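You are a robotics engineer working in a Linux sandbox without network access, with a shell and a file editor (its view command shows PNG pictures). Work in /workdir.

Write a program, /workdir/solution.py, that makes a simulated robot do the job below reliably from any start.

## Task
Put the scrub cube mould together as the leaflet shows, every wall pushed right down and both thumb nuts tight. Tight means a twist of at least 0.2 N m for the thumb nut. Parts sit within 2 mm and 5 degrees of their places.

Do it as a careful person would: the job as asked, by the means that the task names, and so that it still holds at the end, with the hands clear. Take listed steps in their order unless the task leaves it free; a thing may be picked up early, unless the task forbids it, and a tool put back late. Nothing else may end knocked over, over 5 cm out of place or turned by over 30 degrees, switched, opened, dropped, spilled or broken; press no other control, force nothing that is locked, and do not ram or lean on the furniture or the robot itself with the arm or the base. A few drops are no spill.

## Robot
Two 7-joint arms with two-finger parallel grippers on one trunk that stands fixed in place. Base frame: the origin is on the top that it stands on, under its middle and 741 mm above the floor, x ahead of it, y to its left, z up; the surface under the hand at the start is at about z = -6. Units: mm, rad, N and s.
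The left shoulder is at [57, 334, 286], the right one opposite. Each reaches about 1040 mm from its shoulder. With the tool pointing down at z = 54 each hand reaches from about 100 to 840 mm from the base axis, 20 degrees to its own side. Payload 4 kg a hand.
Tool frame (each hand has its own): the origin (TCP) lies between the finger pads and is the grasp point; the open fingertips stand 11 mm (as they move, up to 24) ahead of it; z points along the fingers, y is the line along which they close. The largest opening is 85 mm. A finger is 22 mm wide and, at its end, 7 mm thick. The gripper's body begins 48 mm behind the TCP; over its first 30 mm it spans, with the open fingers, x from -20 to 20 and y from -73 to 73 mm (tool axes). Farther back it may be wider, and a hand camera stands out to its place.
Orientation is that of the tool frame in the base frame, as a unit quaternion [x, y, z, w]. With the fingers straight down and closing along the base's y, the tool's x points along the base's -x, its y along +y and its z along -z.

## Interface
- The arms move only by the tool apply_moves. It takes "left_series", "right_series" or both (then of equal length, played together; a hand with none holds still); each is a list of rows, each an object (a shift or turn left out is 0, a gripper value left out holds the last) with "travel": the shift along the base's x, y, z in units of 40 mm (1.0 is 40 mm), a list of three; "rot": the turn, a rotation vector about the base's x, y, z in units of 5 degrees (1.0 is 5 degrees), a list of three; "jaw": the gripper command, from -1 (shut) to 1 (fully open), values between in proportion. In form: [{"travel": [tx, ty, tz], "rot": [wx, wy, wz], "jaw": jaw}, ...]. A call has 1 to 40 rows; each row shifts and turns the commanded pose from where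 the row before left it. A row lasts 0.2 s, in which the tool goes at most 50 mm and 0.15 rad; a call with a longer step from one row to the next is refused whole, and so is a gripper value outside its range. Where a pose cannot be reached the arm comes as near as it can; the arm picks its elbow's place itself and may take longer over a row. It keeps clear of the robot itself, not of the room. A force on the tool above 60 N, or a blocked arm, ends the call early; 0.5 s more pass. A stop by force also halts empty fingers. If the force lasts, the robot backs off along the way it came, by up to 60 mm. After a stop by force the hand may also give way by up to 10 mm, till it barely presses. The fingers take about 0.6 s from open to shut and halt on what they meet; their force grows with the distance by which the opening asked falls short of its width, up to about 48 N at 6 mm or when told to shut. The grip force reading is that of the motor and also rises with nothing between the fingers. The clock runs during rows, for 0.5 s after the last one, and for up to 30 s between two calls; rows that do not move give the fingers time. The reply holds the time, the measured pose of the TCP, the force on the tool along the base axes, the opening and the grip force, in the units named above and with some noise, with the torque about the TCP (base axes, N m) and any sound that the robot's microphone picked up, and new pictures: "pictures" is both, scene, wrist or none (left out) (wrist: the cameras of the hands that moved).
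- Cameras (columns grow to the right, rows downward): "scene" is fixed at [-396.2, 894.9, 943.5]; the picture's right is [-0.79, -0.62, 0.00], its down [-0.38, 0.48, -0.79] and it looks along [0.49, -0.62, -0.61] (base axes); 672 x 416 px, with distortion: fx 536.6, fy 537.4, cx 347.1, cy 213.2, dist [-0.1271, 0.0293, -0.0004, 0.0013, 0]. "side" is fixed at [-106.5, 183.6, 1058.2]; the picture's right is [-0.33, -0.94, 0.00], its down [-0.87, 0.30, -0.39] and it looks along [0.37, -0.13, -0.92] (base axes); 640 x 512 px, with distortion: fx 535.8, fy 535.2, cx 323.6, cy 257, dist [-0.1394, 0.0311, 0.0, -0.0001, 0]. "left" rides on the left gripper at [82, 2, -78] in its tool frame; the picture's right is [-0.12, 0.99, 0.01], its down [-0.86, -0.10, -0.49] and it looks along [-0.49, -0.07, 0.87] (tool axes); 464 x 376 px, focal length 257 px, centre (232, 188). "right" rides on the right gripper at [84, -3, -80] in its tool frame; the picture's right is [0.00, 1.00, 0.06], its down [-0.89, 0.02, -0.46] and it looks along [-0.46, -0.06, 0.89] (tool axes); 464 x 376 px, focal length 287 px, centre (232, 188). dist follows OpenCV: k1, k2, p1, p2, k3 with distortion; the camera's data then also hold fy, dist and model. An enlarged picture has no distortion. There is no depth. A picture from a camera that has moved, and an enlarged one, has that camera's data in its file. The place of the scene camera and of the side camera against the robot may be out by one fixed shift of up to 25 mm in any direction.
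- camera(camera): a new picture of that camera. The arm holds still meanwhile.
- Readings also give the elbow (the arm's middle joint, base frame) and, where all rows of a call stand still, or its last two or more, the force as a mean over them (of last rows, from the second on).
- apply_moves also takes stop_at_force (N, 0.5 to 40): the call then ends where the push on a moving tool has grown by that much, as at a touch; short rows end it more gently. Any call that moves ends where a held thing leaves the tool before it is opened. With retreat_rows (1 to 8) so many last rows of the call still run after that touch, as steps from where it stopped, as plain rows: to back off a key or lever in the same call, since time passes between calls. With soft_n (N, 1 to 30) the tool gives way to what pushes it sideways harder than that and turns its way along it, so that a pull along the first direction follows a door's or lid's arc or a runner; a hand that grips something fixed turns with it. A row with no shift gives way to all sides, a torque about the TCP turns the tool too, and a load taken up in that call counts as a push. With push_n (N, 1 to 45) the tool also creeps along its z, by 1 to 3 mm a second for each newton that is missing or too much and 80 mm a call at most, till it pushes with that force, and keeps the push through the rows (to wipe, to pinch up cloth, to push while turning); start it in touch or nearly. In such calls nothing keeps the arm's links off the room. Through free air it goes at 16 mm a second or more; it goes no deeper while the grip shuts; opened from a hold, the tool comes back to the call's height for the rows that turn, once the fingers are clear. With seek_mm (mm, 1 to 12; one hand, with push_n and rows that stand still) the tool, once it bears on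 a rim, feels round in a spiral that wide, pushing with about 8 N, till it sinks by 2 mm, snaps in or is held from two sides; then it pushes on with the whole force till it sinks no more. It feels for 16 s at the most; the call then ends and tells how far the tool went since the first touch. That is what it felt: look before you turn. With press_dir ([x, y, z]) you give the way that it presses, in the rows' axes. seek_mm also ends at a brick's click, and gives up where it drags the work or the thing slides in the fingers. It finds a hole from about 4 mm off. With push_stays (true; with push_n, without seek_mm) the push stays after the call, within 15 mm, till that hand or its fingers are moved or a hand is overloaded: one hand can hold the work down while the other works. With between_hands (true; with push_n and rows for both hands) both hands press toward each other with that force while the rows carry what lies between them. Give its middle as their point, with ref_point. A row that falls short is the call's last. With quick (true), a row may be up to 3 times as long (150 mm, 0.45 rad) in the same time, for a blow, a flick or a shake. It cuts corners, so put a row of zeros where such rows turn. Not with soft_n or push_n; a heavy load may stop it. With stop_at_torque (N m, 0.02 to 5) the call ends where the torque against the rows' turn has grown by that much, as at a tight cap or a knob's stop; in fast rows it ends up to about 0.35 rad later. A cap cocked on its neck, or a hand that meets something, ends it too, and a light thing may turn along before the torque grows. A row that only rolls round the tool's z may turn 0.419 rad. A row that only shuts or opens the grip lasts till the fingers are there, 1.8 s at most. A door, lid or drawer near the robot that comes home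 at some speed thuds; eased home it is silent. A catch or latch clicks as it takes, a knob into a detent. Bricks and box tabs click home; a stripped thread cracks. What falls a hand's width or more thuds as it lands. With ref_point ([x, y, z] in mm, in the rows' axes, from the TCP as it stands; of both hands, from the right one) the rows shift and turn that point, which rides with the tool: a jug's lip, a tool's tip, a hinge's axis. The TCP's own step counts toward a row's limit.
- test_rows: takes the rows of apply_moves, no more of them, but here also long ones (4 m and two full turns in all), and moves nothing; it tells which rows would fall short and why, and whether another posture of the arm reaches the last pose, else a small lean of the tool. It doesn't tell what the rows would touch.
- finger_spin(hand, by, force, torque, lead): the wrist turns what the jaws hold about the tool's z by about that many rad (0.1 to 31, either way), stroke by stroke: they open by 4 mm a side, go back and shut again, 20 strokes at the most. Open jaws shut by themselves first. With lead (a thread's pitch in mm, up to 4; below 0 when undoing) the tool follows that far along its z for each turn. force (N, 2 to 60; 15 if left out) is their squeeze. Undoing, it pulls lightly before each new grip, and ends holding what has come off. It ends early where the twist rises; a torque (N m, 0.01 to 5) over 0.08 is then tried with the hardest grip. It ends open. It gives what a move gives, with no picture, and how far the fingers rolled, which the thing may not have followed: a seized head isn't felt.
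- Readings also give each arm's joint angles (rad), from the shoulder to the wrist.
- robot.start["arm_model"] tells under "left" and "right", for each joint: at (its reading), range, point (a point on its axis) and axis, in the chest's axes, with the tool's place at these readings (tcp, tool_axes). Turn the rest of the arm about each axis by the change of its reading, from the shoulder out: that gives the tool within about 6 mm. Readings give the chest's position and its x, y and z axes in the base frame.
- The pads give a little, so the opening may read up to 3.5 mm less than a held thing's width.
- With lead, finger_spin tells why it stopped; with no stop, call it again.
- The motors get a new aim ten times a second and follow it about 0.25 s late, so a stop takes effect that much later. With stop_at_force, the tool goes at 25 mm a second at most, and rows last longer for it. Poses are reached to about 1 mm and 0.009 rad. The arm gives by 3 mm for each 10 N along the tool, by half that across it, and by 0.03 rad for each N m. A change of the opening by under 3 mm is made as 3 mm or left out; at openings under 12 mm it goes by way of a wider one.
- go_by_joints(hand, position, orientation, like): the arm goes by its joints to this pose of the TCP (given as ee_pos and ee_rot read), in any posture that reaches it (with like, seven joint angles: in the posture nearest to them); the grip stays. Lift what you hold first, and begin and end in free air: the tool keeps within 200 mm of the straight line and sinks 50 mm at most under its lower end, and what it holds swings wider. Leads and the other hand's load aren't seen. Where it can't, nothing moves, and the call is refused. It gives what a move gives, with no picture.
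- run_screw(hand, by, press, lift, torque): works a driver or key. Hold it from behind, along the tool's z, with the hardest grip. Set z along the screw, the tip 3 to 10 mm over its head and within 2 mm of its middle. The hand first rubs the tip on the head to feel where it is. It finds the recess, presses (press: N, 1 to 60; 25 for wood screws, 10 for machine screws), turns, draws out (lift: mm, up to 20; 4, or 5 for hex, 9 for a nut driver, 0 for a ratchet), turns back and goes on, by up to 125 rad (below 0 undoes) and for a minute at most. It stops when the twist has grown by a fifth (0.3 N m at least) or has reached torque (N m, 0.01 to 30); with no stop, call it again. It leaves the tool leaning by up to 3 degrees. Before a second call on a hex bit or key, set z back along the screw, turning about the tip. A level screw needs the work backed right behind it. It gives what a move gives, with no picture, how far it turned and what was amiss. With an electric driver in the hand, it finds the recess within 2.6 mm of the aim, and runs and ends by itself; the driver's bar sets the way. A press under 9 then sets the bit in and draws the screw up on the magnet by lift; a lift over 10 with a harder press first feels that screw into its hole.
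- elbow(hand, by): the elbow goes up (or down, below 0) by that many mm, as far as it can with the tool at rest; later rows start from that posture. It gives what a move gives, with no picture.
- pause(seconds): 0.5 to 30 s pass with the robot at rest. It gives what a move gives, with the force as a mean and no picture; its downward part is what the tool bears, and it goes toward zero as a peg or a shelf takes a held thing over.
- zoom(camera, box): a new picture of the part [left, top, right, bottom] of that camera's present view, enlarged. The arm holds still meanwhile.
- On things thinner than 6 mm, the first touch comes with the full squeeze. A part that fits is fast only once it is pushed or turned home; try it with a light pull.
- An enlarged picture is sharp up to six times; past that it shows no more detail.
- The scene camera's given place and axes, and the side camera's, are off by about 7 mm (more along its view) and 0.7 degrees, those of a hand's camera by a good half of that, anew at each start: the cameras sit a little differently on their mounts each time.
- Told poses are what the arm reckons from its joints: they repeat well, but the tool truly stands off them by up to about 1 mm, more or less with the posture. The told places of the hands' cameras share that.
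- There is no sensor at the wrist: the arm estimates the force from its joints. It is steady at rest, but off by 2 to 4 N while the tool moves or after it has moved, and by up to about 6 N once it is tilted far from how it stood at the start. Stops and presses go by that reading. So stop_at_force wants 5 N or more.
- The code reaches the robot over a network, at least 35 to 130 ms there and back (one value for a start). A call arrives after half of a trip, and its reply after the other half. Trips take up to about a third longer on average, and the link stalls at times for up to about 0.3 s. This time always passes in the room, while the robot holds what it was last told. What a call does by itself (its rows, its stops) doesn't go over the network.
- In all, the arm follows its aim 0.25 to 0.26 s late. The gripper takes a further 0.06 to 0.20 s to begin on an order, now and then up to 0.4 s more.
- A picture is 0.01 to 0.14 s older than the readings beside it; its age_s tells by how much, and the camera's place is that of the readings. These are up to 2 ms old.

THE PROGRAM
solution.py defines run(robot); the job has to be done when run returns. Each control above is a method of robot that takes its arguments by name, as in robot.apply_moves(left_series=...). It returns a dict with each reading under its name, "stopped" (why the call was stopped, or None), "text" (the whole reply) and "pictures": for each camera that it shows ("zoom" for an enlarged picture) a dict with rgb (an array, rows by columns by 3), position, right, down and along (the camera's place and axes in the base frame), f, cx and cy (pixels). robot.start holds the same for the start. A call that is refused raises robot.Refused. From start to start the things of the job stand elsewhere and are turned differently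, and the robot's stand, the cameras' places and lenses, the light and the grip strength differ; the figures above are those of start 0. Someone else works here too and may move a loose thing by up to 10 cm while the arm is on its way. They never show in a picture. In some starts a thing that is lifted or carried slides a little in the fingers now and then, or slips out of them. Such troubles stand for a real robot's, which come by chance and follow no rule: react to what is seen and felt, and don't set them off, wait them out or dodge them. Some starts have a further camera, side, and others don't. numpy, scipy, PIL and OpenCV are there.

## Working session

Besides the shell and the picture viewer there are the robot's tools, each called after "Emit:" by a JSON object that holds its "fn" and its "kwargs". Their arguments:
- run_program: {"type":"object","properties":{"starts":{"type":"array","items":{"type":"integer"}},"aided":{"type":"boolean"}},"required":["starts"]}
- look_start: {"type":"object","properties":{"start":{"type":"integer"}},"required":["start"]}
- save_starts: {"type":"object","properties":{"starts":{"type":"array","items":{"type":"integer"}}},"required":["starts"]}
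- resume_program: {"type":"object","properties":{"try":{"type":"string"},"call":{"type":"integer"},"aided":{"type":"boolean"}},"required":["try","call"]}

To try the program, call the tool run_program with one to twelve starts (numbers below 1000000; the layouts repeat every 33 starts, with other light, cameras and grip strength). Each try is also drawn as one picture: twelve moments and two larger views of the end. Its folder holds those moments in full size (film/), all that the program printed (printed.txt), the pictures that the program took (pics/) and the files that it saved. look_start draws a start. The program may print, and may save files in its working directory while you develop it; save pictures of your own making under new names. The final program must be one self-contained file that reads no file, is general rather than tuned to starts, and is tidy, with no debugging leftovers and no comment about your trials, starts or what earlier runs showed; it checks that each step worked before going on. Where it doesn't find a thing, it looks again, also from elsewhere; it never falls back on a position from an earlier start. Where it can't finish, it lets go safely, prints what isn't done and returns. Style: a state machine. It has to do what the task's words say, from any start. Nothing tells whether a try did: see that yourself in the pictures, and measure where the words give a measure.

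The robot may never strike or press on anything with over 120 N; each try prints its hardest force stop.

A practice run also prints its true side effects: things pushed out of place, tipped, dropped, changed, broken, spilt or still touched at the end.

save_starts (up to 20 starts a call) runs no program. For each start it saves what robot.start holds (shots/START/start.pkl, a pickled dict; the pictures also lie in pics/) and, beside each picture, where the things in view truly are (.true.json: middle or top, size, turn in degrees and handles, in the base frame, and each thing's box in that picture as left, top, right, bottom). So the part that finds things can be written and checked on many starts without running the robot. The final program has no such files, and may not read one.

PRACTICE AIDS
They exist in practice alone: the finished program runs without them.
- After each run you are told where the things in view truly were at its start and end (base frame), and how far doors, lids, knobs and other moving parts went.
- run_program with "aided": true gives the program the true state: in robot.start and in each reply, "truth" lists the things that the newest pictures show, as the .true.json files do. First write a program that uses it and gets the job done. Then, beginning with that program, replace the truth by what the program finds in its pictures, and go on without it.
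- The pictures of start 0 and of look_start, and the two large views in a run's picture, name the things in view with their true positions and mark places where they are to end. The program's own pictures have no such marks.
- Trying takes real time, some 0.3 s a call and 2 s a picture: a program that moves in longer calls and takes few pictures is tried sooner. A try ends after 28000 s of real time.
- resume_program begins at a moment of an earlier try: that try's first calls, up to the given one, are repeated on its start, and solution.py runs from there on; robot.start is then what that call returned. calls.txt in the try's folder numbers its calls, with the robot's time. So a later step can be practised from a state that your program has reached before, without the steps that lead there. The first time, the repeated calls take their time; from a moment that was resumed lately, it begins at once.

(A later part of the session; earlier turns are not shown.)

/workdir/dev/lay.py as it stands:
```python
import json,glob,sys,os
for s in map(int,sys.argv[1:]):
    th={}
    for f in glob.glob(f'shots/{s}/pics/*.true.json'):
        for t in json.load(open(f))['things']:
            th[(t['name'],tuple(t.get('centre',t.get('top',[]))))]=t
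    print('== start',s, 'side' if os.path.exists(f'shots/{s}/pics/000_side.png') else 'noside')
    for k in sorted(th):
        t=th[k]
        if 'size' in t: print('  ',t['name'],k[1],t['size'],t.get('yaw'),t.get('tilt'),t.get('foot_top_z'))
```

```bash
cd /workdir; python3 dev/lay.py $(seq 0 32) | grep -E "==|end wall|thumb|mould base|divider board"; python3 dev/lay.py $(seq 0 32) | grep -vE "end wall|thumb|mould base|board|leaflet|divider|side wall"
```

```text
== start 0 side
   divider board (218.0, -220.0, 12.0) [241.0, 130.0, 37.0] -97.0 0 [-6.0, 31.0]
   end wall (213.0, -258.0, 20.0) [98.0, 39.0, 37.0] 173.0 0 [1.0, 38.0]
   end wall (231.0, -381.0, 1.0) [98.0, 39.0, 37.0] 127.0 46 [-30.0, 32.0]
   mould base (208.0, 40.0, 28.0) [213.0, 111.0, 68.0] -108.0 0 [-6.0, 62.0]
   thumb nut (264.0, 304.0, 1.0) [25.0, 25.0, 15.0] 81.0 0 [-6.0, 9.0]
   thumb nut (280.0, 458.0, 9.0) [25.0, 25.0, 15.0] 165.0 0 [1.0, 16.0]
== start 1 side
   divider board (266.0, -242.0, 12.0) [263.0, 142.0, 40.0] -77.0 0 [-8.0, 32.0]
   end wall (275.0, -283.0, 20.0) [107.0, 42.0, 40.0] -167.0 0 [0.0, 40.0]
   end wall (297.0, -396.0, 13.0) [107.0, 42.0, 40.0] 12.0 90 [-8.0, 34.0]
   mould base (229.0, 63.0, 29.0) [232.0, 121.0, 75.0] 132.0 0 [-8.0, 66.0]
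   thumb nut (193.0, 359.0, 8.0) [27.0, 27.0, 16.0] -160.0 0 [0.0, 16.0]
   thumb nut (198.0, 440.0, 8.0) [27.0, 27.0, 16.0] -154.0 0 [0.0, 16.0]
== start 2 side
   divider board (224.0, -196.0, 14.0) [241.0, 130.0, 37.0] -84.0 0 [-5.0, 32.0]
   end wall (165.0, -258.0, 8.0) [98.0, 39.0, 37.0] 168.0 43 [-19.0, 35.0]
   end wall (259.0, -322.0, 4.0) [98.0, 39.0, 37.0] -6.0 33 [-22.0, 30.0]
   mould base (225.0, 126.0, 30.0) [213.0, 111.0, 68.0] 24.0 0 [-5.0, 64.0]
   thumb nut (132.0, 450.0, 3.0) [25.0, 25.0, 15.0] -8.0 0 [-5.0, 10.0]
   thumb nut (167.0, 344.0, 3.0) [25.0, 25.0, 15.0] 43.0 0 [-5.0, 10.0]
== start 3 side
   divider board (194.0, -444.0, 17.0) [242.0, 130.0, 37.0] -93.0 0 [-1.0, 36.0]
   end wall (127.0, -567.0, 7.0) [99.0, 39.0, 37.0] -11.0 33 [-19.0, 34.0]
   end wall (193.0, -483.0, 25.0) [99.0, 39.0, 37.0] 177.0 0 [6.0, 43.0]
   mould base (236.0, -222.0, 33.0) [214.0, 112.0, 69.0] -167.0 0 [-1.0, 67.0]
   thumb nut (187.0, 120.0, 6.0) [25.0, 25.0, 15.0] 143.0 0 [-1.0, 14.0]
   thumb nut (272.0, 181.0, 14.0) [25.0, 25.0, 15.0] -24.0 0 [6.0, 21.0]
== start 4 side
   divider board (267.0, -252.0, 18.0) [275.0, 148.0, 42.0] -83.0 0 [-3.0, 39.0]
   end wall (272.0, -296.0, 27.0) [112.0, 44.0, 42.0] -173.0 0 [5.0, 48.0]
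   end wall (329.0, -345.0, 16.0) [112.0, 44.0, 42.0] 63.0 30 [-13.0, 46.0]
   mould base (211.0, 68.0, 36.0) [244.0, 127.0, 78.0] 98.0 0 [-3.0, 75.0]
   thumb nut (168.0, 439.0, 14.0) [29.0, 29.0, 17.0] -161.0 0 [5.0, 22.0]
   thumb nut (196.0, 359.0, 14.0) [29.0, 29.0, 17.0] 162.0 0 [5.0, 22.0]
== start 5 side
   divider board (233.0, -402.0, 17.0) [253.0, 136.0, 39.0] -78.0 0 [-2.0, 37.0]
   end wall (242.0, -441.0, 25.0) [103.0, 41.0, 39.0] -168.0 0 [5.0, 44.0]
   end wall (308.0, -545.0, 6.0) [103.0, 41.0, 39.0] 131.0 48 [-27.0, 40.0]
   mould base (221.0, -121.0, 33.0) [223.0, 117.0, 72.0] -74.0 0 [-2.0, 69.0]
   thumb nut (136.0, 214.0, 10.0) [26.0, 26.0, 16.0] -80.0 90 [-6.0, 26.0]
   thumb nut (240.0, 149.0, 13.0) [26.0, 26.0, 16.0] -41.0 0 [5.0, 21.0]
== start 6 side
   divider board (244.0, -402.0, 20.0) [255.0, 137.0, 39.0] -67.0 0 [0.0, 39.0]
   end wall (153.0, -524.0, 5.0) [104.0, 41.0, 39.0] 61.0 43 [-23.0, 34.0]
   end wall (249.0, -424.0, 26.0) [104.0, 41.0, 39.0] -151.0 4 [5.0, 47.0]
   mould base (254.0, -96.0, 36.0) [226.0, 118.0, 72.0] 132.0 0 [0.0, 72.0]
   thumb nut (156.0, 308.0, 16.0) [27.0, 27.0, 16.0] -116.0 0 [8.0, 24.0]
   thumb nut (217.0, 149.0, 16.0) [27.0, 27.0, 16.0] 10.0 0 [8.0, 24.0]
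== start 7 side
   divider board (223.0, -303.0, 19.0) [256.0, 138.0, 39.0] -98.0 0 [0.0, 39.0]
   end wall (218.0, -344.0, 27.0) [104.0, 41.0, 39.0] 172.0 0 [8.0, 47.0]
   end wall (237.0, -447.0, 9.0) [104.0, 41.0, 39.0] -167.0 52 [-20.0, 37.0]
   mould base (213.0, 42.0, 36.0) [226.0, 118.0, 73.0] -103.0 0 [0.0, 72.0]
   thumb nut (206.0, 261.0, 8.0) [27.0, 27.0, 16.0] -143.0 0 [0.0, 15.0]
   thumb nut (257.0, 335.0, 15.0) [27.0, 27.0, 16.0] -78.0 0 [8.0, 23.0]
== start 8 side
   divider board (226.0, -400.0, 14.0) [268.0, 144.0, 41.0] -97.0 0 [-6.0, 35.0]
   end wall (213.0, -510.0, 22.0) [109.0, 43.0, 41.0] 173.0 0 [2.0, 43.0]
   end wall (221.0, -443.0, 22.0) [109.0, 43.0, 41.0] 173.0 0 [2.0, 43.0]
   mould base (229.0, -45.0, 32.0) [237.0, 124.0, 76.0] 146.0 0 [-6.0, 70.0]
   thumb nut (233.0, 173.0, 10.0) [28.0, 28.0, 16.0] -30.0 0 [2.0, 18.0]
   thumb nut (233.0, 300.0, 10.0) [28.0, 28.0, 16.0] -52.0 0 [2.0, 18.0]
== start 9 side
   divider board (288.0, -323.0, 11.0) [258.0, 139.0, 40.0] -84.0 0 [-9.0, 31.0]
   end wall (293.0, -365.0, 19.0) [105.0, 42.0, 40.0] -174.0 0 [-1.0, 39.0]
   end wall (373.0, -444.0, 1.0) [105.0, 42.0, 40.0] -155.0 52 [-28.0, 29.0]
   mould base (218.0, -14.0, 28.0) [228.0, 119.0, 73.0] -80.0 0 [-9.0, 65.0]
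   thumb nut (163.0, 350.0, 2.0) [27.0, 27.0, 16.0] -99.0 43 [-15.0, 19.0]
   thumb nut (185.0, 205.0, -1.0) [27.0, 27.0, 16.0] -144.0 0 [-9.0, 7.0]
== start 10 side
   end wall (184.0, -525.0, 20.0) [99.0, 39.0, 37.0] 172.0 0 [1.0, 39.0]
   end wall (193.0, -464.0, 20.0) [99.0, 39.0, 37.0] 172.0 0 [1.0, 39.0]
   mould base (203.0, -98.0, 28.0) [215.0, 112.0, 69.0] -9.0 0 [-6.0, 63.0]
   thumb nut (175.0, 270.0, 1.0) [25.0, 25.0, 15.0] 27.0 0 [-6.0, 9.0]
   thumb nut (228.0, 193.0, 9.0) [25.0, 25.0, 15.0] -117.0 0 [1.0, 16.0]
== start 11 side
   divider board (205.0, -250.0, 12.0) [261.0, 141.0, 40.0] -96.0 0 [-8.0, 32.0]
   end wall (175.0, -368.0, 20.0) [107.0, 42.0, 40.0] -55.0 0 [0.0, 40.0]
   end wall (201.0, -292.0, 20.0) [107.0, 42.0, 40.0] 174.0 0 [0.0, 40.0]
   mould base (174.0, 34.0, 29.0) [231.0, 121.0, 74.0] 59.0 0 [-8.0, 66.0]
   thumb nut (220.0, 426.0, 8.0) [27.0, 27.0, 16.0] 89.0 0 [0.0, 16.0]
   thumb nut (233.0, 325.0, 8.0) [27.0, 27.0, 16.0] -53.0 0 [0.0, 16.0]
== start 12 side
   divider board (226.0, -421.0, 14.0) [250.0, 135.0, 38.0] -98.0 0 [-6.0, 33.0]
   end wall (140.0, -571.0, 0.0) [102.0, 40.0, 38.0] 168.0 43 [-28.0, 27.0]
   end wall (220.0, -461.0, 21.0) [102.0, 40.0, 38.0] 172.0 0 [2.0, 40.0]
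   mould base (209.0, -35.0, 30.0) [221.0, 115.0, 71.0] -82.0 0 [-6.0, 65.0]
   thumb nut (211.0, 267.0, 10.0) [26.0, 26.0, 15.0] 82.0 0 [2.0, 17.0]
   thumb nut (231.0, 229.0, 10.0) [26.0, 26.0, 15.0] -53.0 0 [2.0, 17.0]
== start 13 side
   divider board (251.0, -221.0, 13.0) [256.0, 138.0, 39.0] -89.0 0 [-7.0, 32.0]
   end wall (193.0, -292.0, 6.0) [104.0, 41.0, 39.0] 158.0 43 [-22.0, 35.0]
   end wall (282.0, -389.0, -2.0) [104.0, 41.0, 39.0] 179.0 43 [-30.0, 27.0]
   mould base (198.0, 21.0, 29.0) [226.0, 118.0, 73.0] -177.0 0 [-7.0, 66.0]
   thumb nut (206.0, 441.0, 9.0) [27.0, 27.0, 16.0] -86.0 0 [1.0, 17.0]
   thumb nut (226.0, 355.0, 9.0) [27.0, 27.0, 16.0] -154.0 0 [1.0, 17.0]
== start 14 side
   divider board (292.0, -256.0, 16.0) [260.0, 140.0, 40.0] -85.0 0 [-4.0, 36.0]
   end wall (296.0, -298.0, 24.0) [106.0, 42.0, 40.0] -175.0 0 [4.0, 44.0]
   end wall (321.0, -427.0, 17.0) [106.0, 42.0, 40.0] 24.0 90 [-4.0, 38.0]
   mould base (236.0, 41.0, 33.0) [230.0, 120.0, 74.0] 116.0 0 [-4.0, 70.0]
   thumb nut (200.0, 420.0, 12.0) [27.0, 27.0, 16.0] 79.0 0 [4.0, 20.0]
   thumb nut (231.0, 288.0, 12.0) [27.0, 27.0, 16.0] 85.0 0 [4.0, 20.0]
== start 15 side
   divider board (248.0, -407.0, 15.0) [272.0, 147.0, 42.0] -81.0 0 [-5.0, 36.0]
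   end wall (255.0, -450.0, 24.0) [111.0, 44.0, 42.0] -171.0 0 [3.0, 45.0]
   end wall (266.0, -519.0, 24.0) [111.0, 44.0, 42.0] -171.0 0 [3.0, 45.0]
   mould base (212.0, -64.0, 33.0) [241.0, 126.0, 77.0] 133.0 0 [-5.0, 72.0]
   thumb nut (168.0, 209.0, 11.0) [28.0, 28.0, 17.0] -134.0 0 [3.0, 20.0]
   thumb nut (171.0, 289.0, 11.0) [28.0, 28.0, 17.0] -8.0 0 [3.0, 20.0]
== start 16 side
   divider board (223.0, -260.0, 12.0) [254.0, 137.0, 39.0] -82.0 0 [-8.0, 31.0]
   end wall (228.0, -301.0, 20.0) [103.0, 41.0, 39.0] -172.0 0 [0.0, 39.0]
   end wall (230.0, -377.0, 20.0) [103.0, 41.0, 39.0] -21.0 0 [0.0, 39.0]
   mould base (195.0, 49.0, 28.0) [224.0, 117.0, 72.0] -97.0 0 [-8.0, 64.0]
   thumb nut (162.0, 402.0, 8.0) [26.0, 26.0, 16.0] 61.0 0 [0.0, 16.0]
   thumb nut (187.0, 300.0, 8.0) [26.0, 26.0, 16.0] -9.0 0 [0.0, 16.0]
== start 17 side
   divider board (242.0, -216.0, 13.0) [250.0, 135.0, 38.0] -96.0 0 [-6.0, 32.0]
   end wall (237.0, -257.0, 21.0) [102.0, 40.0, 38.0] 174.0 0 [2.0, 40.0]
   end wall (347.0, -324.0, -1.0) [102.0, 40.0, 38.0] 5.0 43 [-29.0, 27.0]
   mould base (197.0, 68.0, 29.0) [221.0, 115.0, 71.0] -80.0 0 [-6.0, 65.0]
   thumb nut (157.0, 359.0, 2.0) [26.0, 26.0, 15.0] 7.0 0 [-6.0, 9.0]
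   thumb nut (221.0, 427.0, 9.0) [26.0, 26.0, 15.0] 176.0 0 [2.0, 17.0]
== start 18 side
   divider board (222.0, -447.0, 12.0) [244.0, 131.0, 38.0] -87.0 0 [-7.0, 30.0]
   end wall (123.0, -483.0, 1.0) [99.0, 39.0, 38.0] 122.0 46 [-31.0, 32.0]
   end wall (262.0, -579.0, 2.0) [99.0, 39.0, 38.0] -161.0 52 [-25.0, 29.0]
   mould base (258.0, -116.0, 27.0) [216.0, 112.0, 69.0] -105.0 0 [-7.0, 62.0]
   thumb nut (166.0, 222.0, 1.0) [25.0, 25.0, 15.0] -113.0 9 [-9.0, 11.0]
   thumb nut (194.0, 145.0, 8.0) [25.0, 25.0, 15.0] -37.0 0 [0.0, 15.0]
== start 19 side
   divider board (236.0, -225.0, 13.0) [274.0, 148.0, 42.0] -81.0 0 [-8.0, 34.0]
   end wall (187.0, -349.0, 7.0) [112.0, 44.0, 42.0] -90.0 20 [-20.0, 34.0]
   end wall (243.0, -269.0, 22.0) [112.0, 44.0, 42.0] -171.0 0 [1.0, 43.0]
   mould base (190.0, 62.0, 31.0) [243.0, 127.0, 78.0] 7.0 0 [-8.0, 70.0]
   thumb nut (199.0, 372.0, 9.0) [28.0, 28.0, 17.0] 46.0 0 [1.0, 18.0]
   thumb nut (199.0, 422.0, 9.0) [28.0, 28.0, 17.0] -99.0 0 [1.0, 18.0]
== start 20 side
   divider board (246.0, -308.0, 15.0) [265.0, 143.0, 41.0] -91.0 0 [-6.0, 35.0]
   end wall (245.0, -351.0, 23.0) [108.0, 43.0, 41.0] 179.0 0 [2.0, 43.0]
   end wall (369.0, -415.0, 0.0) [108.0, 43.0, 41.0] -73.0 43 [-30.0, 29.0]
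   mould base (226.0, 51.0, 32.0) [235.0, 122.0, 75.0] -76.0 0 [-6.0, 70.0]
   thumb nut (174.0, 291.0, 11.0) [28.0, 28.0, 16.0] 13.0 0 [2.0, 19.0]
   thumb nut (212.0, 377.0, 11.0) [28.0, 28.0, 16.0] -155.0 0 [2.0, 19.0]
== start 21 side
   end wall (282.0, -396.0, 21.0) [100.0, 39.0, 38.0] -178.0 0 [2.0, 40.0]
   end wall (284.0, -458.0, 21.0) [100.0, 39.0, 38.0] -178.0 0 [2.0, 40.0]
   mould base (250.0, -91.0, 30.0) [216.0, 113.0, 69.0] -75.0 0 [-5.0, 64.0]
   thumb nut (214.0, 298.0, 10.0) [25.0, 25.0, 15.0] 136.0 0 [2.0, 17.0]
   thumb nut (262.0, 198.0, 10.0) [25.0, 25.0, 15.0] -60.0 0 [2.0, 17.0]
== start 22 side
   divider board (194.0, -396.0, 11.0) [251.0, 135.0, 39.0] -87.0 0 [-8.0, 31.0]
   end wall (196.0, -436.0, 19.0) [103.0, 41.0, 39.0] -177.0 0 [0.0, 38.0]
   end wall (231.0, -536.0, 1.0) [103.0, 41.0, 39.0] -166.0 52 [-27.0, 29.0]
   mould base (230.0, -5.0, 28.0) [222.0, 116.0, 71.0] -94.0 0 [-8.0, 63.0]
   thumb nut (200.0, 328.0, 8.0) [26.0, 26.0, 15.0] -126.0 0 [0.0, 15.0]
   thumb nut (218.0, 210.0, 8.0) [26.0, 26.0, 15.0] 57.0 0 [0.0, 15.0]
== start 23 side
   divider board (273.0, -381.0, 19.0) [277.0, 149.0, 43.0] -70.0 0 [-3.0, 40.0]
   end wall (288.0, -423.0, 27.0) [113.0, 45.0, 43.0] -160.0 0 [6.0, 48.0]
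   end wall (382.0, -489.0, 7.0) [113.0, 45.0, 43.0] -162.0 52 [-24.0, 38.0]
   mould base (217.0, -68.0, 37.0) [245.0, 128.0, 79.0] -34.0 0 [-3.0, 76.0]
   thumb nut (154.0, 218.0, 14.0) [29.0, 29.0, 17.0] -67.0 0 [6.0, 23.0]
   thumb nut (197.0, 300.0, 14.0) [29.0, 29.0, 17.0] 161.0 0 [6.0, 23.0]
== start 24 side
   divider board (221.0, -357.0, 17.0) [259.0, 140.0, 40.0] -99.0 0 [-3.0, 37.0]
   end wall (211.0, -517.0, 6.0) [106.0, 42.0, 40.0] -168.0 48 [-29.0, 40.0]
   end wall (215.0, -399.0, 25.0) [106.0, 42.0, 40.0] 171.0 0 [5.0, 45.0]
   mould base (176.0, -15.0, 34.0) [229.0, 120.0, 74.0] -103.0 0 [-3.0, 71.0]
   thumb nut (155.0, 343.0, 13.0) [27.0, 27.0, 16.0] 122.0 0 [5.0, 21.0]
   thumb nut (232.0, 183.0, 6.0) [27.0, 27.0, 16.0] 83.0 10 [-4.0, 17.0]
== start 25 side
   divider board (292.0, -343.0, 16.0) [264.0, 142.0, 41.0] -76.0 0 [-4.0, 36.0]
   end wall (302.0, -384.0, 24.0) [108.0, 43.0, 41.0] -166.0 0 [4.0, 44.0]
   end wall (352.0, -453.0, 10.0) [108.0, 43.0, 41.0] 13.0 20 [-17.0, 36.0]
   mould base (206.0, -12.0, 33.0) [233.0, 122.0, 75.0] 8.0 0 [-4.0, 71.0]
   thumb nut (184.0, 354.0, 12.0) [27.0, 27.0, 16.0] 96.0 0 [4.0, 20.0]
   thumb nut (258.0, 224.0, 12.0) [27.0, 27.0, 16.0] -114.0 0 [4.0, 20.0]
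== start 26 side
   divider board (185.0, -422.0, 18.0) [242.0, 130.0, 37.0] -92.0 0 [-1.0, 36.0]
   end wall (153.0, -530.0, 12.0) [98.0, 39.0, 37.0] -5.0 21 [-13.0, 36.0]
   end wall (184.0, -461.0, 25.0) [98.0, 39.0, 37.0] 178.0 0 [6.0, 44.0]
   mould base (190.0, -67.0, 33.0) [214.0, 111.0, 69.0] 24.0 0 [-1.0, 67.0]
   thumb nut (155.0, 114.0, 6.0) [25.0, 25.0, 15.0] 45.0 0 [-1.0, 14.0]
   thumb nut (189.0, 255.0, 14.0) [25.0, 25.0, 15.0] 83.0 0 [6.0, 21.0]
== start 27 side
   divider board (294.0, -355.0, 11.0) [256.0, 138.0, 39.0] -5.0 0 [-9.0, 30.0]
   end wall (243.0, -504.0, -4.0) [104.0, 41.0, 39.0] -127.0 43 [-32.0, 25.0]
   end wall (345.0, -331.0, 15.0) [104.0, 41.0, 39.0] 82.0 13 [-9.0, 39.0]
   mould base (201.0, -35.0, 27.0) [226.0, 118.0, 73.0] 8.0 0 [-9.0, 64.0]
   thumb nut (172.0, 217.0, -1.0) [27.0, 27.0, 16.0] 111.0 0 [-9.0, 7.0]
   thumb nut (212.0, 348.0, 7.0) [27.0, 27.0, 16.0] 36.0 0 [-1.0, 15.0]
== start 28 side
   divider board (247.0, -346.0, 20.0) [277.0, 149.0, 43.0] -95.0 0 [-1.0, 42.0]
   end wall (299.0, -484.0, 9.0) [113.0, 45.0, 43.0] 86.0 33 [-21.0, 39.0]
   end wall (337.0, -333.0, 9.0) [113.0, 45.0, 43.0] -92.0 52 [-22.0, 40.0]
   mould base (247.0, -77.0, 38.0) [245.0, 128.0, 79.0] 152.0 0 [-1.0, 78.0]
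   thumb nut (220.0, 228.0, 16.0) [29.0, 29.0, 17.0] 81.0 0 [8.0, 25.0]
   thumb nut (233.0, 328.0, 16.0) [29.0, 29.0, 17.0] -70.0 0 [8.0, 25.0]
== start 29 side
   divider board (219.0, -300.0, 15.0) [246.0, 132.0, 38.0] -105.0 0 [-4.0, 34.0]
   end wall (189.0, -411.0, 22.0) [100.0, 40.0, 38.0] 165.0 0 [4.0, 41.0]
   end wall (210.0, -338.0, 22.0) [100.0, 40.0, 38.0] 165.0 0 [4.0, 41.0]
   mould base (220.0, 28.0, 31.0) [217.0, 113.0, 70.0] 83.0 0 [-4.0, 66.0]
   thumb nut (226.0, 394.0, 4.0) [26.0, 26.0, 15.0] -6.0 0 [-4.0, 11.0]
   thumb nut (252.0, 252.0, 4.0) [26.0, 26.0, 15.0] 153.0 0 [-4.0, 11.0]
== start 30 side
   divider board (223.0, -252.0, 18.0) [241.0, 130.0, 37.0] -100.0 0 [-1.0, 36.0]
   end wall (179.0, -400.0, 7.0) [98.0, 39.0, 37.0] -103.0 46 [-24.0, 38.0]
   end wall (216.0, -290.0, 25.0) [98.0, 39.0, 37.0] 170.0 0 [6.0, 44.0]
   mould base (232.0, 101.0, 33.0) [213.0, 111.0, 68.0] -120.0 0 [-1.0, 67.0]
   thumb nut (278.0, 368.0, 14.0) [25.0, 25.0, 15.0] 160.0 0 [6.0, 21.0]
   thumb nut (293.0, 428.0, 14.0) [25.0, 25.0, 15.0] -144.0 0 [6.0, 21.0]
== start 31 side
   divider board (209.0, -324.0, 12.0) [261.0, 141.0, 40.0] -95.0 0 [-8.0, 32.0]
   end wall (200.0, -439.0, 20.0) [106.0, 42.0, 40.0] -35.0 0 [0.0, 40.0]
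   end wall (205.0, -366.0, 20.0) [106.0, 42.0, 40.0] 175.0 0 [0.0, 40.0]
   mould base (254.0, -6.0, 29.0) [231.0, 121.0, 74.0] -46.0 0 [-8.0, 66.0]
   thumb nut (148.0, 362.0, 0.0) [27.0, 27.0, 16.0] -169.0 0 [-8.0, 8.0]
   thumb nut (172.0, 251.0, 8.0) [27.0, 27.0, 16.0] 41.0 0 [0.0, 16.0]
== start 32 side
   divider board (241.0, -294.0, 16.0) [274.0, 147.0, 42.0] -79.0 0 [-5.0, 37.0]
   end wall (249.0, -337.0, 25.0) [112.0, 44.0, 42.0] -169.0 0 [3.0, 46.0]
   end wall (332.0, -425.0, 5.0) [112.0, 44.0, 42.0] -155.0 52 [-26.0, 35.0]
   mould base (227.0, 51.0, 34.0) [242.0, 126.0, 78.0] 96.0 0 [-5.0, 73.0]
   thumb nut (176.0, 296.0, 12.0) [28.0, 28.0, 17.0] -123.0 0 [3.0, 20.0]
   thumb nut (192.0, 408.0, 12.0) [28.0, 28.0, 17.0] -111.0 0 [3.0, 20.0]
== start 0 side
== start 1 side
== start 2 side
== start 3 side
== start 4 side
== start 5 side
== start 6 side
== start 7 side
== start 8 side
== start 9 side
== start 10 side
== start 11 side
== start 12 side
== start 13 side
== start 14 side
== start 15 side
== start 16 side
== start 17 side
== start 18 side
== start 19 side
== start 20 side
== start 21 side
== start 22 side
== start 23 side
== start 24 side
== start 25 side
== start 26 side
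== start 27 side
== start 28 side
== start 29 side
== start 30 side
== start 31 side
== start 32 side
```

```bash
cd /workdir; cat > dev/mont.py <<'E'
import sys,cv2,numpy as np
def mont(files,out,cols,scale=1.0,crop=None,labels=None):
    ims=[]
    for i,f in enumerate(files):
        im=cv2.imread(f) if isinstance(f,str) else f
        if crop: im=im[crop[1]:crop[3],crop[0]:crop[2]]
        im=cv2.resize(im,None,fx=scale,fy=scale,interpolation=cv2.INTER_CUBIC if scale>1 else cv2.INTER_AREA).copy()
        if labels: cv2.putText(im,str(labels[i]),(4,16),0,0.55,(0,255,255),1,cv2.LINE_AA)
        ims.append(im)
    h=max(i.shape[0] for i in ims);w=max(i.shape[1] for i in ims)
    rows=(len(ims)+cols-1)//cols
    M=np.zeros((rows*h,cols*w,3),np.uint8)
    for i,im in enumerate(ims):
        M[(i//cols)*h:(i//cols)*h+im.shape[0],(i%cols)*w:(i%cols)*w+im.shape[1]]=im
    cv2.imwrite(out,M)
if __name__=='__main__':
    import os
    mont(sys.argv[4:],sys.argv[1],int(sys.argv[2]),float(sys.argv[3]),labels=['/'.join(f.split('/')[-3:]).replace('pics/','').replace('.png','') for f in sys.argv[4:]])
E
python3 dev/mont.py /tmp/m.png 3 1 shots/{1,2,3,4,5,6}/pics/000_side.png
```

```text
(no output)
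```

View /tmp/m.png

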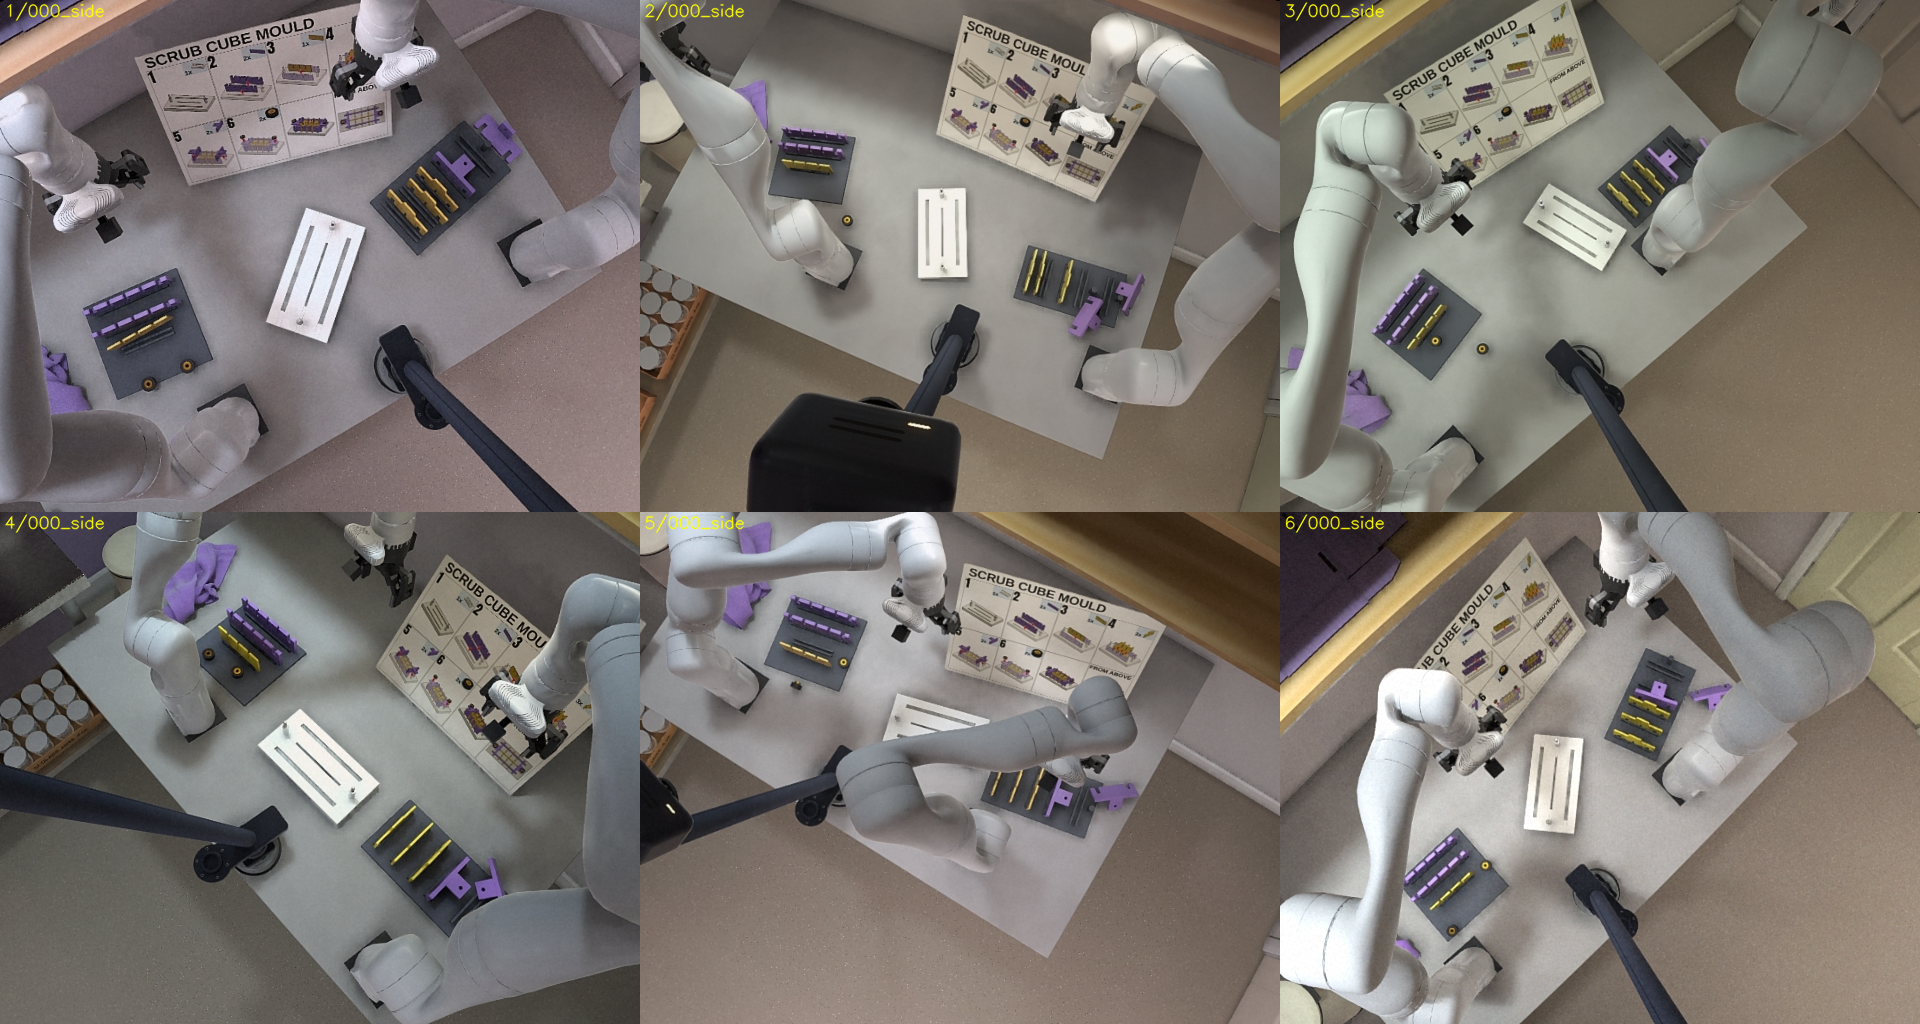

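```bash
cd /workdir; cat > dev/base0.py <<'E'
import numpy as np, cv2, pickle, json
from scipy.spatial.transform import Rotation as Rot
def down(yaw=0.0, pitch=0.0):
    """tool pointing down; yaw about base z; pitch about tool y"""
    R0=np.diag([-1.0,1.0,-1.0])
    return Rot.from_euler('z',yaw,degrees=True).as_matrix()@R0@Rot.from_euler('y',pitch,degrees=True).as_matrix()
class B:
    def __init__(s,robot):
        s.r=robot; s.last=robot.start; s.n=0
    def pose(s,h):
        return np.array(s.last[h+'_ee_pos'],float), Rot.from_quat(s.last[h+'_ee_rot']).as_matrix()
    def rows(s,h,p,R,step=45,rstep=0.14,jaw=None):
        p0,R0=s.pose(h)
        d=np.array(p,float)-p0; w=Rot.from_matrix(R@R0.T).as_rotvec()
        n=max(1,int(np.ceil(max(np.linalg.norm(d)/step,np.linalg.norm(w)/rstep))))
        rows=[{'travel':list(d/n/40),'rot':list(np.degrees(w)/n/5)} for _ in range(n)]
        if jaw is not None: rows[0]['jaw']=jaw
        return rows
    def go(s,h,p,R,step=45,jaw=None,**k):
        rows=s.rows(h,p,R,step,jaw=jaw)
        s.last=s.r.apply_moves(**{h+'_series':rows},**k)
        p1,R1=s.pose(h)
        print('go',h,np.round(p,1),'err',np.round(p1-p,2),np.round(np.degrees(Rot.from_matrix(R1@R.T).as_rotvec()),2),s.last['stopped'],s.last[h+'_force'],s.last[h+'_joint angles'])
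        return s.last
    def snap(s,h,tag=''):
        r=s.r.camera(camera=h)
        s.save(r,tag); return r
    def zoom(s,h,box,tag=''):
        r=s.r.zoom(camera=h,box=box)
        s.save(r,tag); return r
    def save(s,r,tag):
        pickle.dump(r,open(f'r{s.n:03d}_{tag}.pkl','wb')); s.n+=1
E
cat dev/base0.py > solution.py; cat >> solution.py <<'E'
def run(robot):
    b=B(robot)
    print([m for m in dir(robot) if not m.startswith('_')])
    r=b.go('right',[300,-450,300],down(0))
    print(r['text'])
    r=b.zoom('side',[190,60,310,156]); print(r['text']); print({k:(v if k!='rgb' else v.shape) for k,v in r['pictures']['zoom'].items()}); print(r.keys())
    b.zoom('side',[295,50,415,146])
    b.zoom('side',[205,135,325,231])
    b.zoom('side',[300,110,420,206])
    b.zoom('side',[272,255,392,351])
    b.zoom('side',[380,200,530,320])
    b.zoom('side',[80,245,215,353])
    b.go('right',[220,-190,130],down(0))
    r=b.snap('right'); print(r['text']); print(r.keys())
    b.go('right',[220,-190,130],down(90))
    b.snap('right')
    b.go('right',[220,-330,100],down(90))
    b.snap('right')
    b.go('right',[220,-330,100],down(0))
    b.snap('right')
    b.go('right',[220,-150,130],down(-90))
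    b.snap('right')
    b.go('right',[208,40,130],down(0))
    b.snap('right')
    b.go('right',[208,0,130],down(72))
    b.snap('right')
    b.go('left',[340,427,130],down(0))
    b.snap('left')
    b.go('left',[300,427,90],down(0,-20))
    b.snap('left')
E
```

```text
(no output)
```

Emit:
{"fn": "run_program", "kwargs": {"starts": [0], "aided": true}}

```text
start 0: the program ran to its end; ended at 26 s after 26 calls; force stops 0; side effects: none; picture: runs/003_start0/film.png
truly, at the start (base frame, mm): mould base middle [208.0, 40.0, 28.0], turned -108.0 degrees; side wall middle [368.0, 427.0, 23.0], turned 87.0 degrees; long divider middle [314.0, 427.0, 23.0], turned 85.0 degrees; side wall middle [410.0, 425.0, 23.0], turned 87.0 degrees; cross divider middle [230.0, -133.0, 27.0], turned 168.0 degrees; cross divider middle [223.0, -176.0, 27.0], turned 167.0 degrees; cross divider middle [220.0, -201.0, 27.0], turned 173.0 degrees; end wall middle [213.0, -258.0, 20.0], turned 173.0 degrees; end wall middle [231.0, -381.0, 1.0], turned 127.0 degrees; thumb nut middle [280.0, 458.0, 9.0], turned 165.0 degrees; thumb nut middle [264.0, 304.0, 1.0], turned 81.0 degrees; mould leaflet middle [536.0, -22.0, 126.0], turned -90.0 degrees; wall board middle [340.0, 428.0, 2.0], turned -93.0 degrees; divider board middle [218.0, -220.0, 12.0], turned -97.0 degrees; lilac sampler box left lid wing middle [515.0, 300.0, 660.0], turned to 0.0 degrees (shut 90.0, open 0.0); lilac sampler box left back ear middle [498.0, 220.0, 660.0], turned to 0.0 degrees (shut 90.0, open 0.0)
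truly, at the end (base frame, mm): mould base middle [208.0, 40.0, 28.0], turned -108.0 degrees; side wall middle [368.0, 427.0, 23.0], turned 87.0 degrees; long divider middle [314.0, 427.0, 23.0], turned 85.0 degrees; side wall middle [410.0, 425.0, 23.0], turned 87.0 degrees; cross divider middle [230.0, -133.0, 27.0], turned 168.0 degrees; cross divider middle [223.0, -176.0, 27.0], turned 167.0 degrees; cross divider middle [220.0, -201.0, 27.0], turned 173.0 degrees; end wall middle [213.0, -258.0, 20.0], turned 173.0 degrees; end wall middle [231.0, -381.0, 1.0], turned 127.0 degrees; thumb nut middle [280.0, 458.0, 9.0], turned 165.0 degrees; thumb nut middle [264.0, 304.0, 1.0], turned 81.0 degrees; wall board middle [340.0, 428.0, 2.0], turned -93.0 degrees; washcloth middle [356.0, 636.0, 12.0], its own corners [[254.0, 650.0, -3.0], [341.0, 581.0, -3.0], [522.0, 661.0, -3.0], [316.0, 739.0, -1.0]], 38% lying open; divider board middle [218.0, -220.0, 12.0], turned -97.0 degrees; mould leaflet middle [536.0, -22.0, 126.0], turned -90.0 degrees
truly, parts that move: lilac sampler box left lid wing turns from 90 (shut) to 0 (open) degrees: 0 at the start, 0 to 0 on the way, 0 at the end; lilac sampler box left back ear turns from 90 (shut) to 0 (open) degrees: 0 at the start, 0 to 0 on the way, 0 at the end
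.0, 271.7, 256.6]
left_ee_rot: [-0.002, 1.0, -0.001, 0.0]
left_force: [0.0, -0.5, -0.2]
left_wrist_torque: [0.05, -0.03, -0.02]
left_gripper_width: 85.1
left_finger_force: 0.1
left_joint angles: [-0.637, 0.604, -1.258, 1.639, 0.588, 1.335, 2.426]
left_elbow: [242.0, 477.1, 634.9]
right_ee_pos: [300.0, -450.4, 299.8]
right_ee_rot: [0.0, 1.0, 0.0, 0.001]
right_force: [1.9, 1.2, -0.5]
right_wrist_torque: [-0.14, 0.37, 0.02]
right_gripper_width: 85.1
right_finger_force: 0.1
right_joint angles: [-1.785, 0.557, -1.925, 1.93, 0.524, 1.442, 2.871]
right_elbow: [0.1, -538.9, 646.0]
right joints allow a turn about the tool's z of: [6.283, -0.873]
chest position: [-0.0, -0.0, 285.6]
chest axes: [[1.0, -0.0001, 0.0], [0.0001, 1.0, 0.0], [0.0, 0.0, 1.0]]
5.06 times; it has an f, cx and cy of its own
{'position': array([-106.5,  183.6, 1058.2]), 'right': array([-0.3294, -0.9442,  0.    ]), 'down': array([-0.8698,  0.3034, -0.3891]), 'along': array([ 0.3674, -0.1282, -0.9212]), 'f': 2709.5, 'cx': 701.7, 'cy': 1025.7, 'age_s': 0.091, 'rgb': (512, 640, 3)}
dict_keys(['stopped', 'text', '5.06 times; it has an f, cx and cy of its own', 'truth', 'pictures'])
go right [ 220 -190  130] err [-0.6 -0.4 -0.4] [-0.23  0.11  0.11] None [1.4, -1.3, 0.1] [-1.485, -0.246, -1.943, 2.445, -0.382, 0.644, 2.986]
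taken
dict_keys(['stopped', 'text', 'taken', 'truth', 'pictures'])
go right [ 220 -190  130] err [-1.6  0.2  0.7] [ -0.    -0.17 -60.2 ] None [1.9, 0.2, -2.3] [-2.445, -0.098, -3.047, 2.471, -0.012, 0.574, 3.068]
go right [ 220 -330  100] err [ -1.9 138.7  30.7] [ -0.34  -0.51 -59.73] None [1.5, -0.5, -2.4] [-2.433, -0.096, -3.046, 2.473, 0.002, 0.572, 3.056]
go right [ 220 -330  100] err [ -2.  109.1  24.1] [-0.46  0.   23.54] None [0.9, 0.7, 3.2] [-2.485, -0.084, -2.962, 2.531, -0.012, 0.531, 3.084]
go right [ 220 -150  130] err [ 0.1 -0.1  0.2] [-0.24  0.08 -0.32] None [2.3, 1.6, 0.6] [-1.721, -0.218, -2.365, 2.377, -0.258, 0.628, 1.121]
go right [208  40 130] err [-0.1  0.  -0.4] [0.   0.46 0.46] None [3.6, 0.3, 0.1] [-1.658, -0.485, -2.644, 1.92, -0.319, 0.819, 2.335]
go right [208   0 130] err [-1.4  9.   0.6] [  0.06  -0.67 -15.69] None [1.7, 0.8, -0.8] [-1.977, -0.389, -3.065, 2.026, -0.028, 0.724, 3.053]
go left [340 427 130] err [1.5 0.1 0.2] [-0.11 -0.11  0.23] None [-1.5, -1.5, 2.6] [-1.236, 0.627, -1.283, 2.211, 0.796, 0.904, 2.592]
go left [300 427  90] err [12.4  1.5 12.8] [ 0.15  6.22 -0.21] None [-1.5, -1.5, 2.8] [-1.484, 0.766, -1.499, 2.529, 1.339, 0.759, 2.126]
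```

```bash
cd /workdir; ls runs runs/003_start0 runs/003_start0/*/; cat runs/003_start0/calls.txt | cut -c1-200; head -8 runs/003_start0/printed.txt; python3 dev/mont.py /tmp/m.png 2 1.4 $(ls runs/003_start0/pics/*zoom*.png | head -4)
```

```text
runs:
003_start0

runs/003_start0:
calls.txt
film
film.png
pics
printed.txt
r000_.pkl
r001_.pkl
r002_.pkl
r003_.pkl
r004_.pkl
r005_.pkl
r006_.pkl
r007_.pkl
r008_.pkl
r009_.pkl
r010_.pkl
r011_.pkl
r012_.pkl
r013_.pkl
r014_.pkl
r015_.pkl
solution.py

runs/003_start0/film/:
00_0s.png
01_0s.png
02_7s.png
03_7s.png
04_15s.png
05_15s.png
06_20s.png
07_20s.png
08_26s.png
09_26s.png
10_26s.png
11_26s.png

runs/003_start0/pics/:
000_left.json
000_left.png
000_right.json
000_right.png
000_scene.json
000_scene.png
000_side.json
000_side.png
002_zoom.json
002_zoom.png
003_zoom.json
003_zoom.png
004_zoom.json
004_zoom.png
005_zoom.json
005_zoom.png
006_zoom.json
006_zoom.png
007_zoom.json
007_zoom.png
008_zoom.json
008_zoom.png
011_right.json
011_right.png
013_right.json
013_right.png
015_right.json
015_right.png
017_right.json
017_right.png
020_right.json
020_right.png
022_right.json
022_right.png
025_right.json
025_right.png
027_left.json
027_left.png
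030_left.json
030_left.png
1 3.5 s apply_moves
2 3.6 s zoom
3 3.7 s zoom
4 3.8 s zoom
5 4.0 s zoom
6 4.1 s zoom
7 4.2 s zoom
8 4.3 s zoom
9 7.1 s apply_moves
10 7.2 s camera
11 9.3 s apply_moves
12 9.5 s camera
13 10.3 s apply_moves
14 10.4 s camera
15 11.2 s apply_moves
16 11.3 s camera
17 14.9 s apply_moves
18 15.1 s camera
19 18.1 s apply_moves
20 18.2 s camera
21 20.4 s apply_moves
22 20.7 s camera
23 23.3 s apply_moves
24 23.4 s camera
25 25.8 s apply_moves
26 25.9 s camera
['Refused', 'start']
go right [ 300 -450  300] err [ 0.  -0.4 -0.2] [ 0.   -0.11  0.  ] None [1.9, 1.2, -0.5] [-1.785, 0.557, -1.925, 1.93, 0.524, 1.442, 2.871]
clock: 3.5
left_ee_pos: [471.0, 271.7, 256.6]
left_ee_rot: [-0.002, 1.0, -0.001, 0.0]
left_force: [0.0, -0.5, -0.2]
left_wrist_torque: [0.05, -0.03, -0.02]
left_gripper_width: 85.1
```

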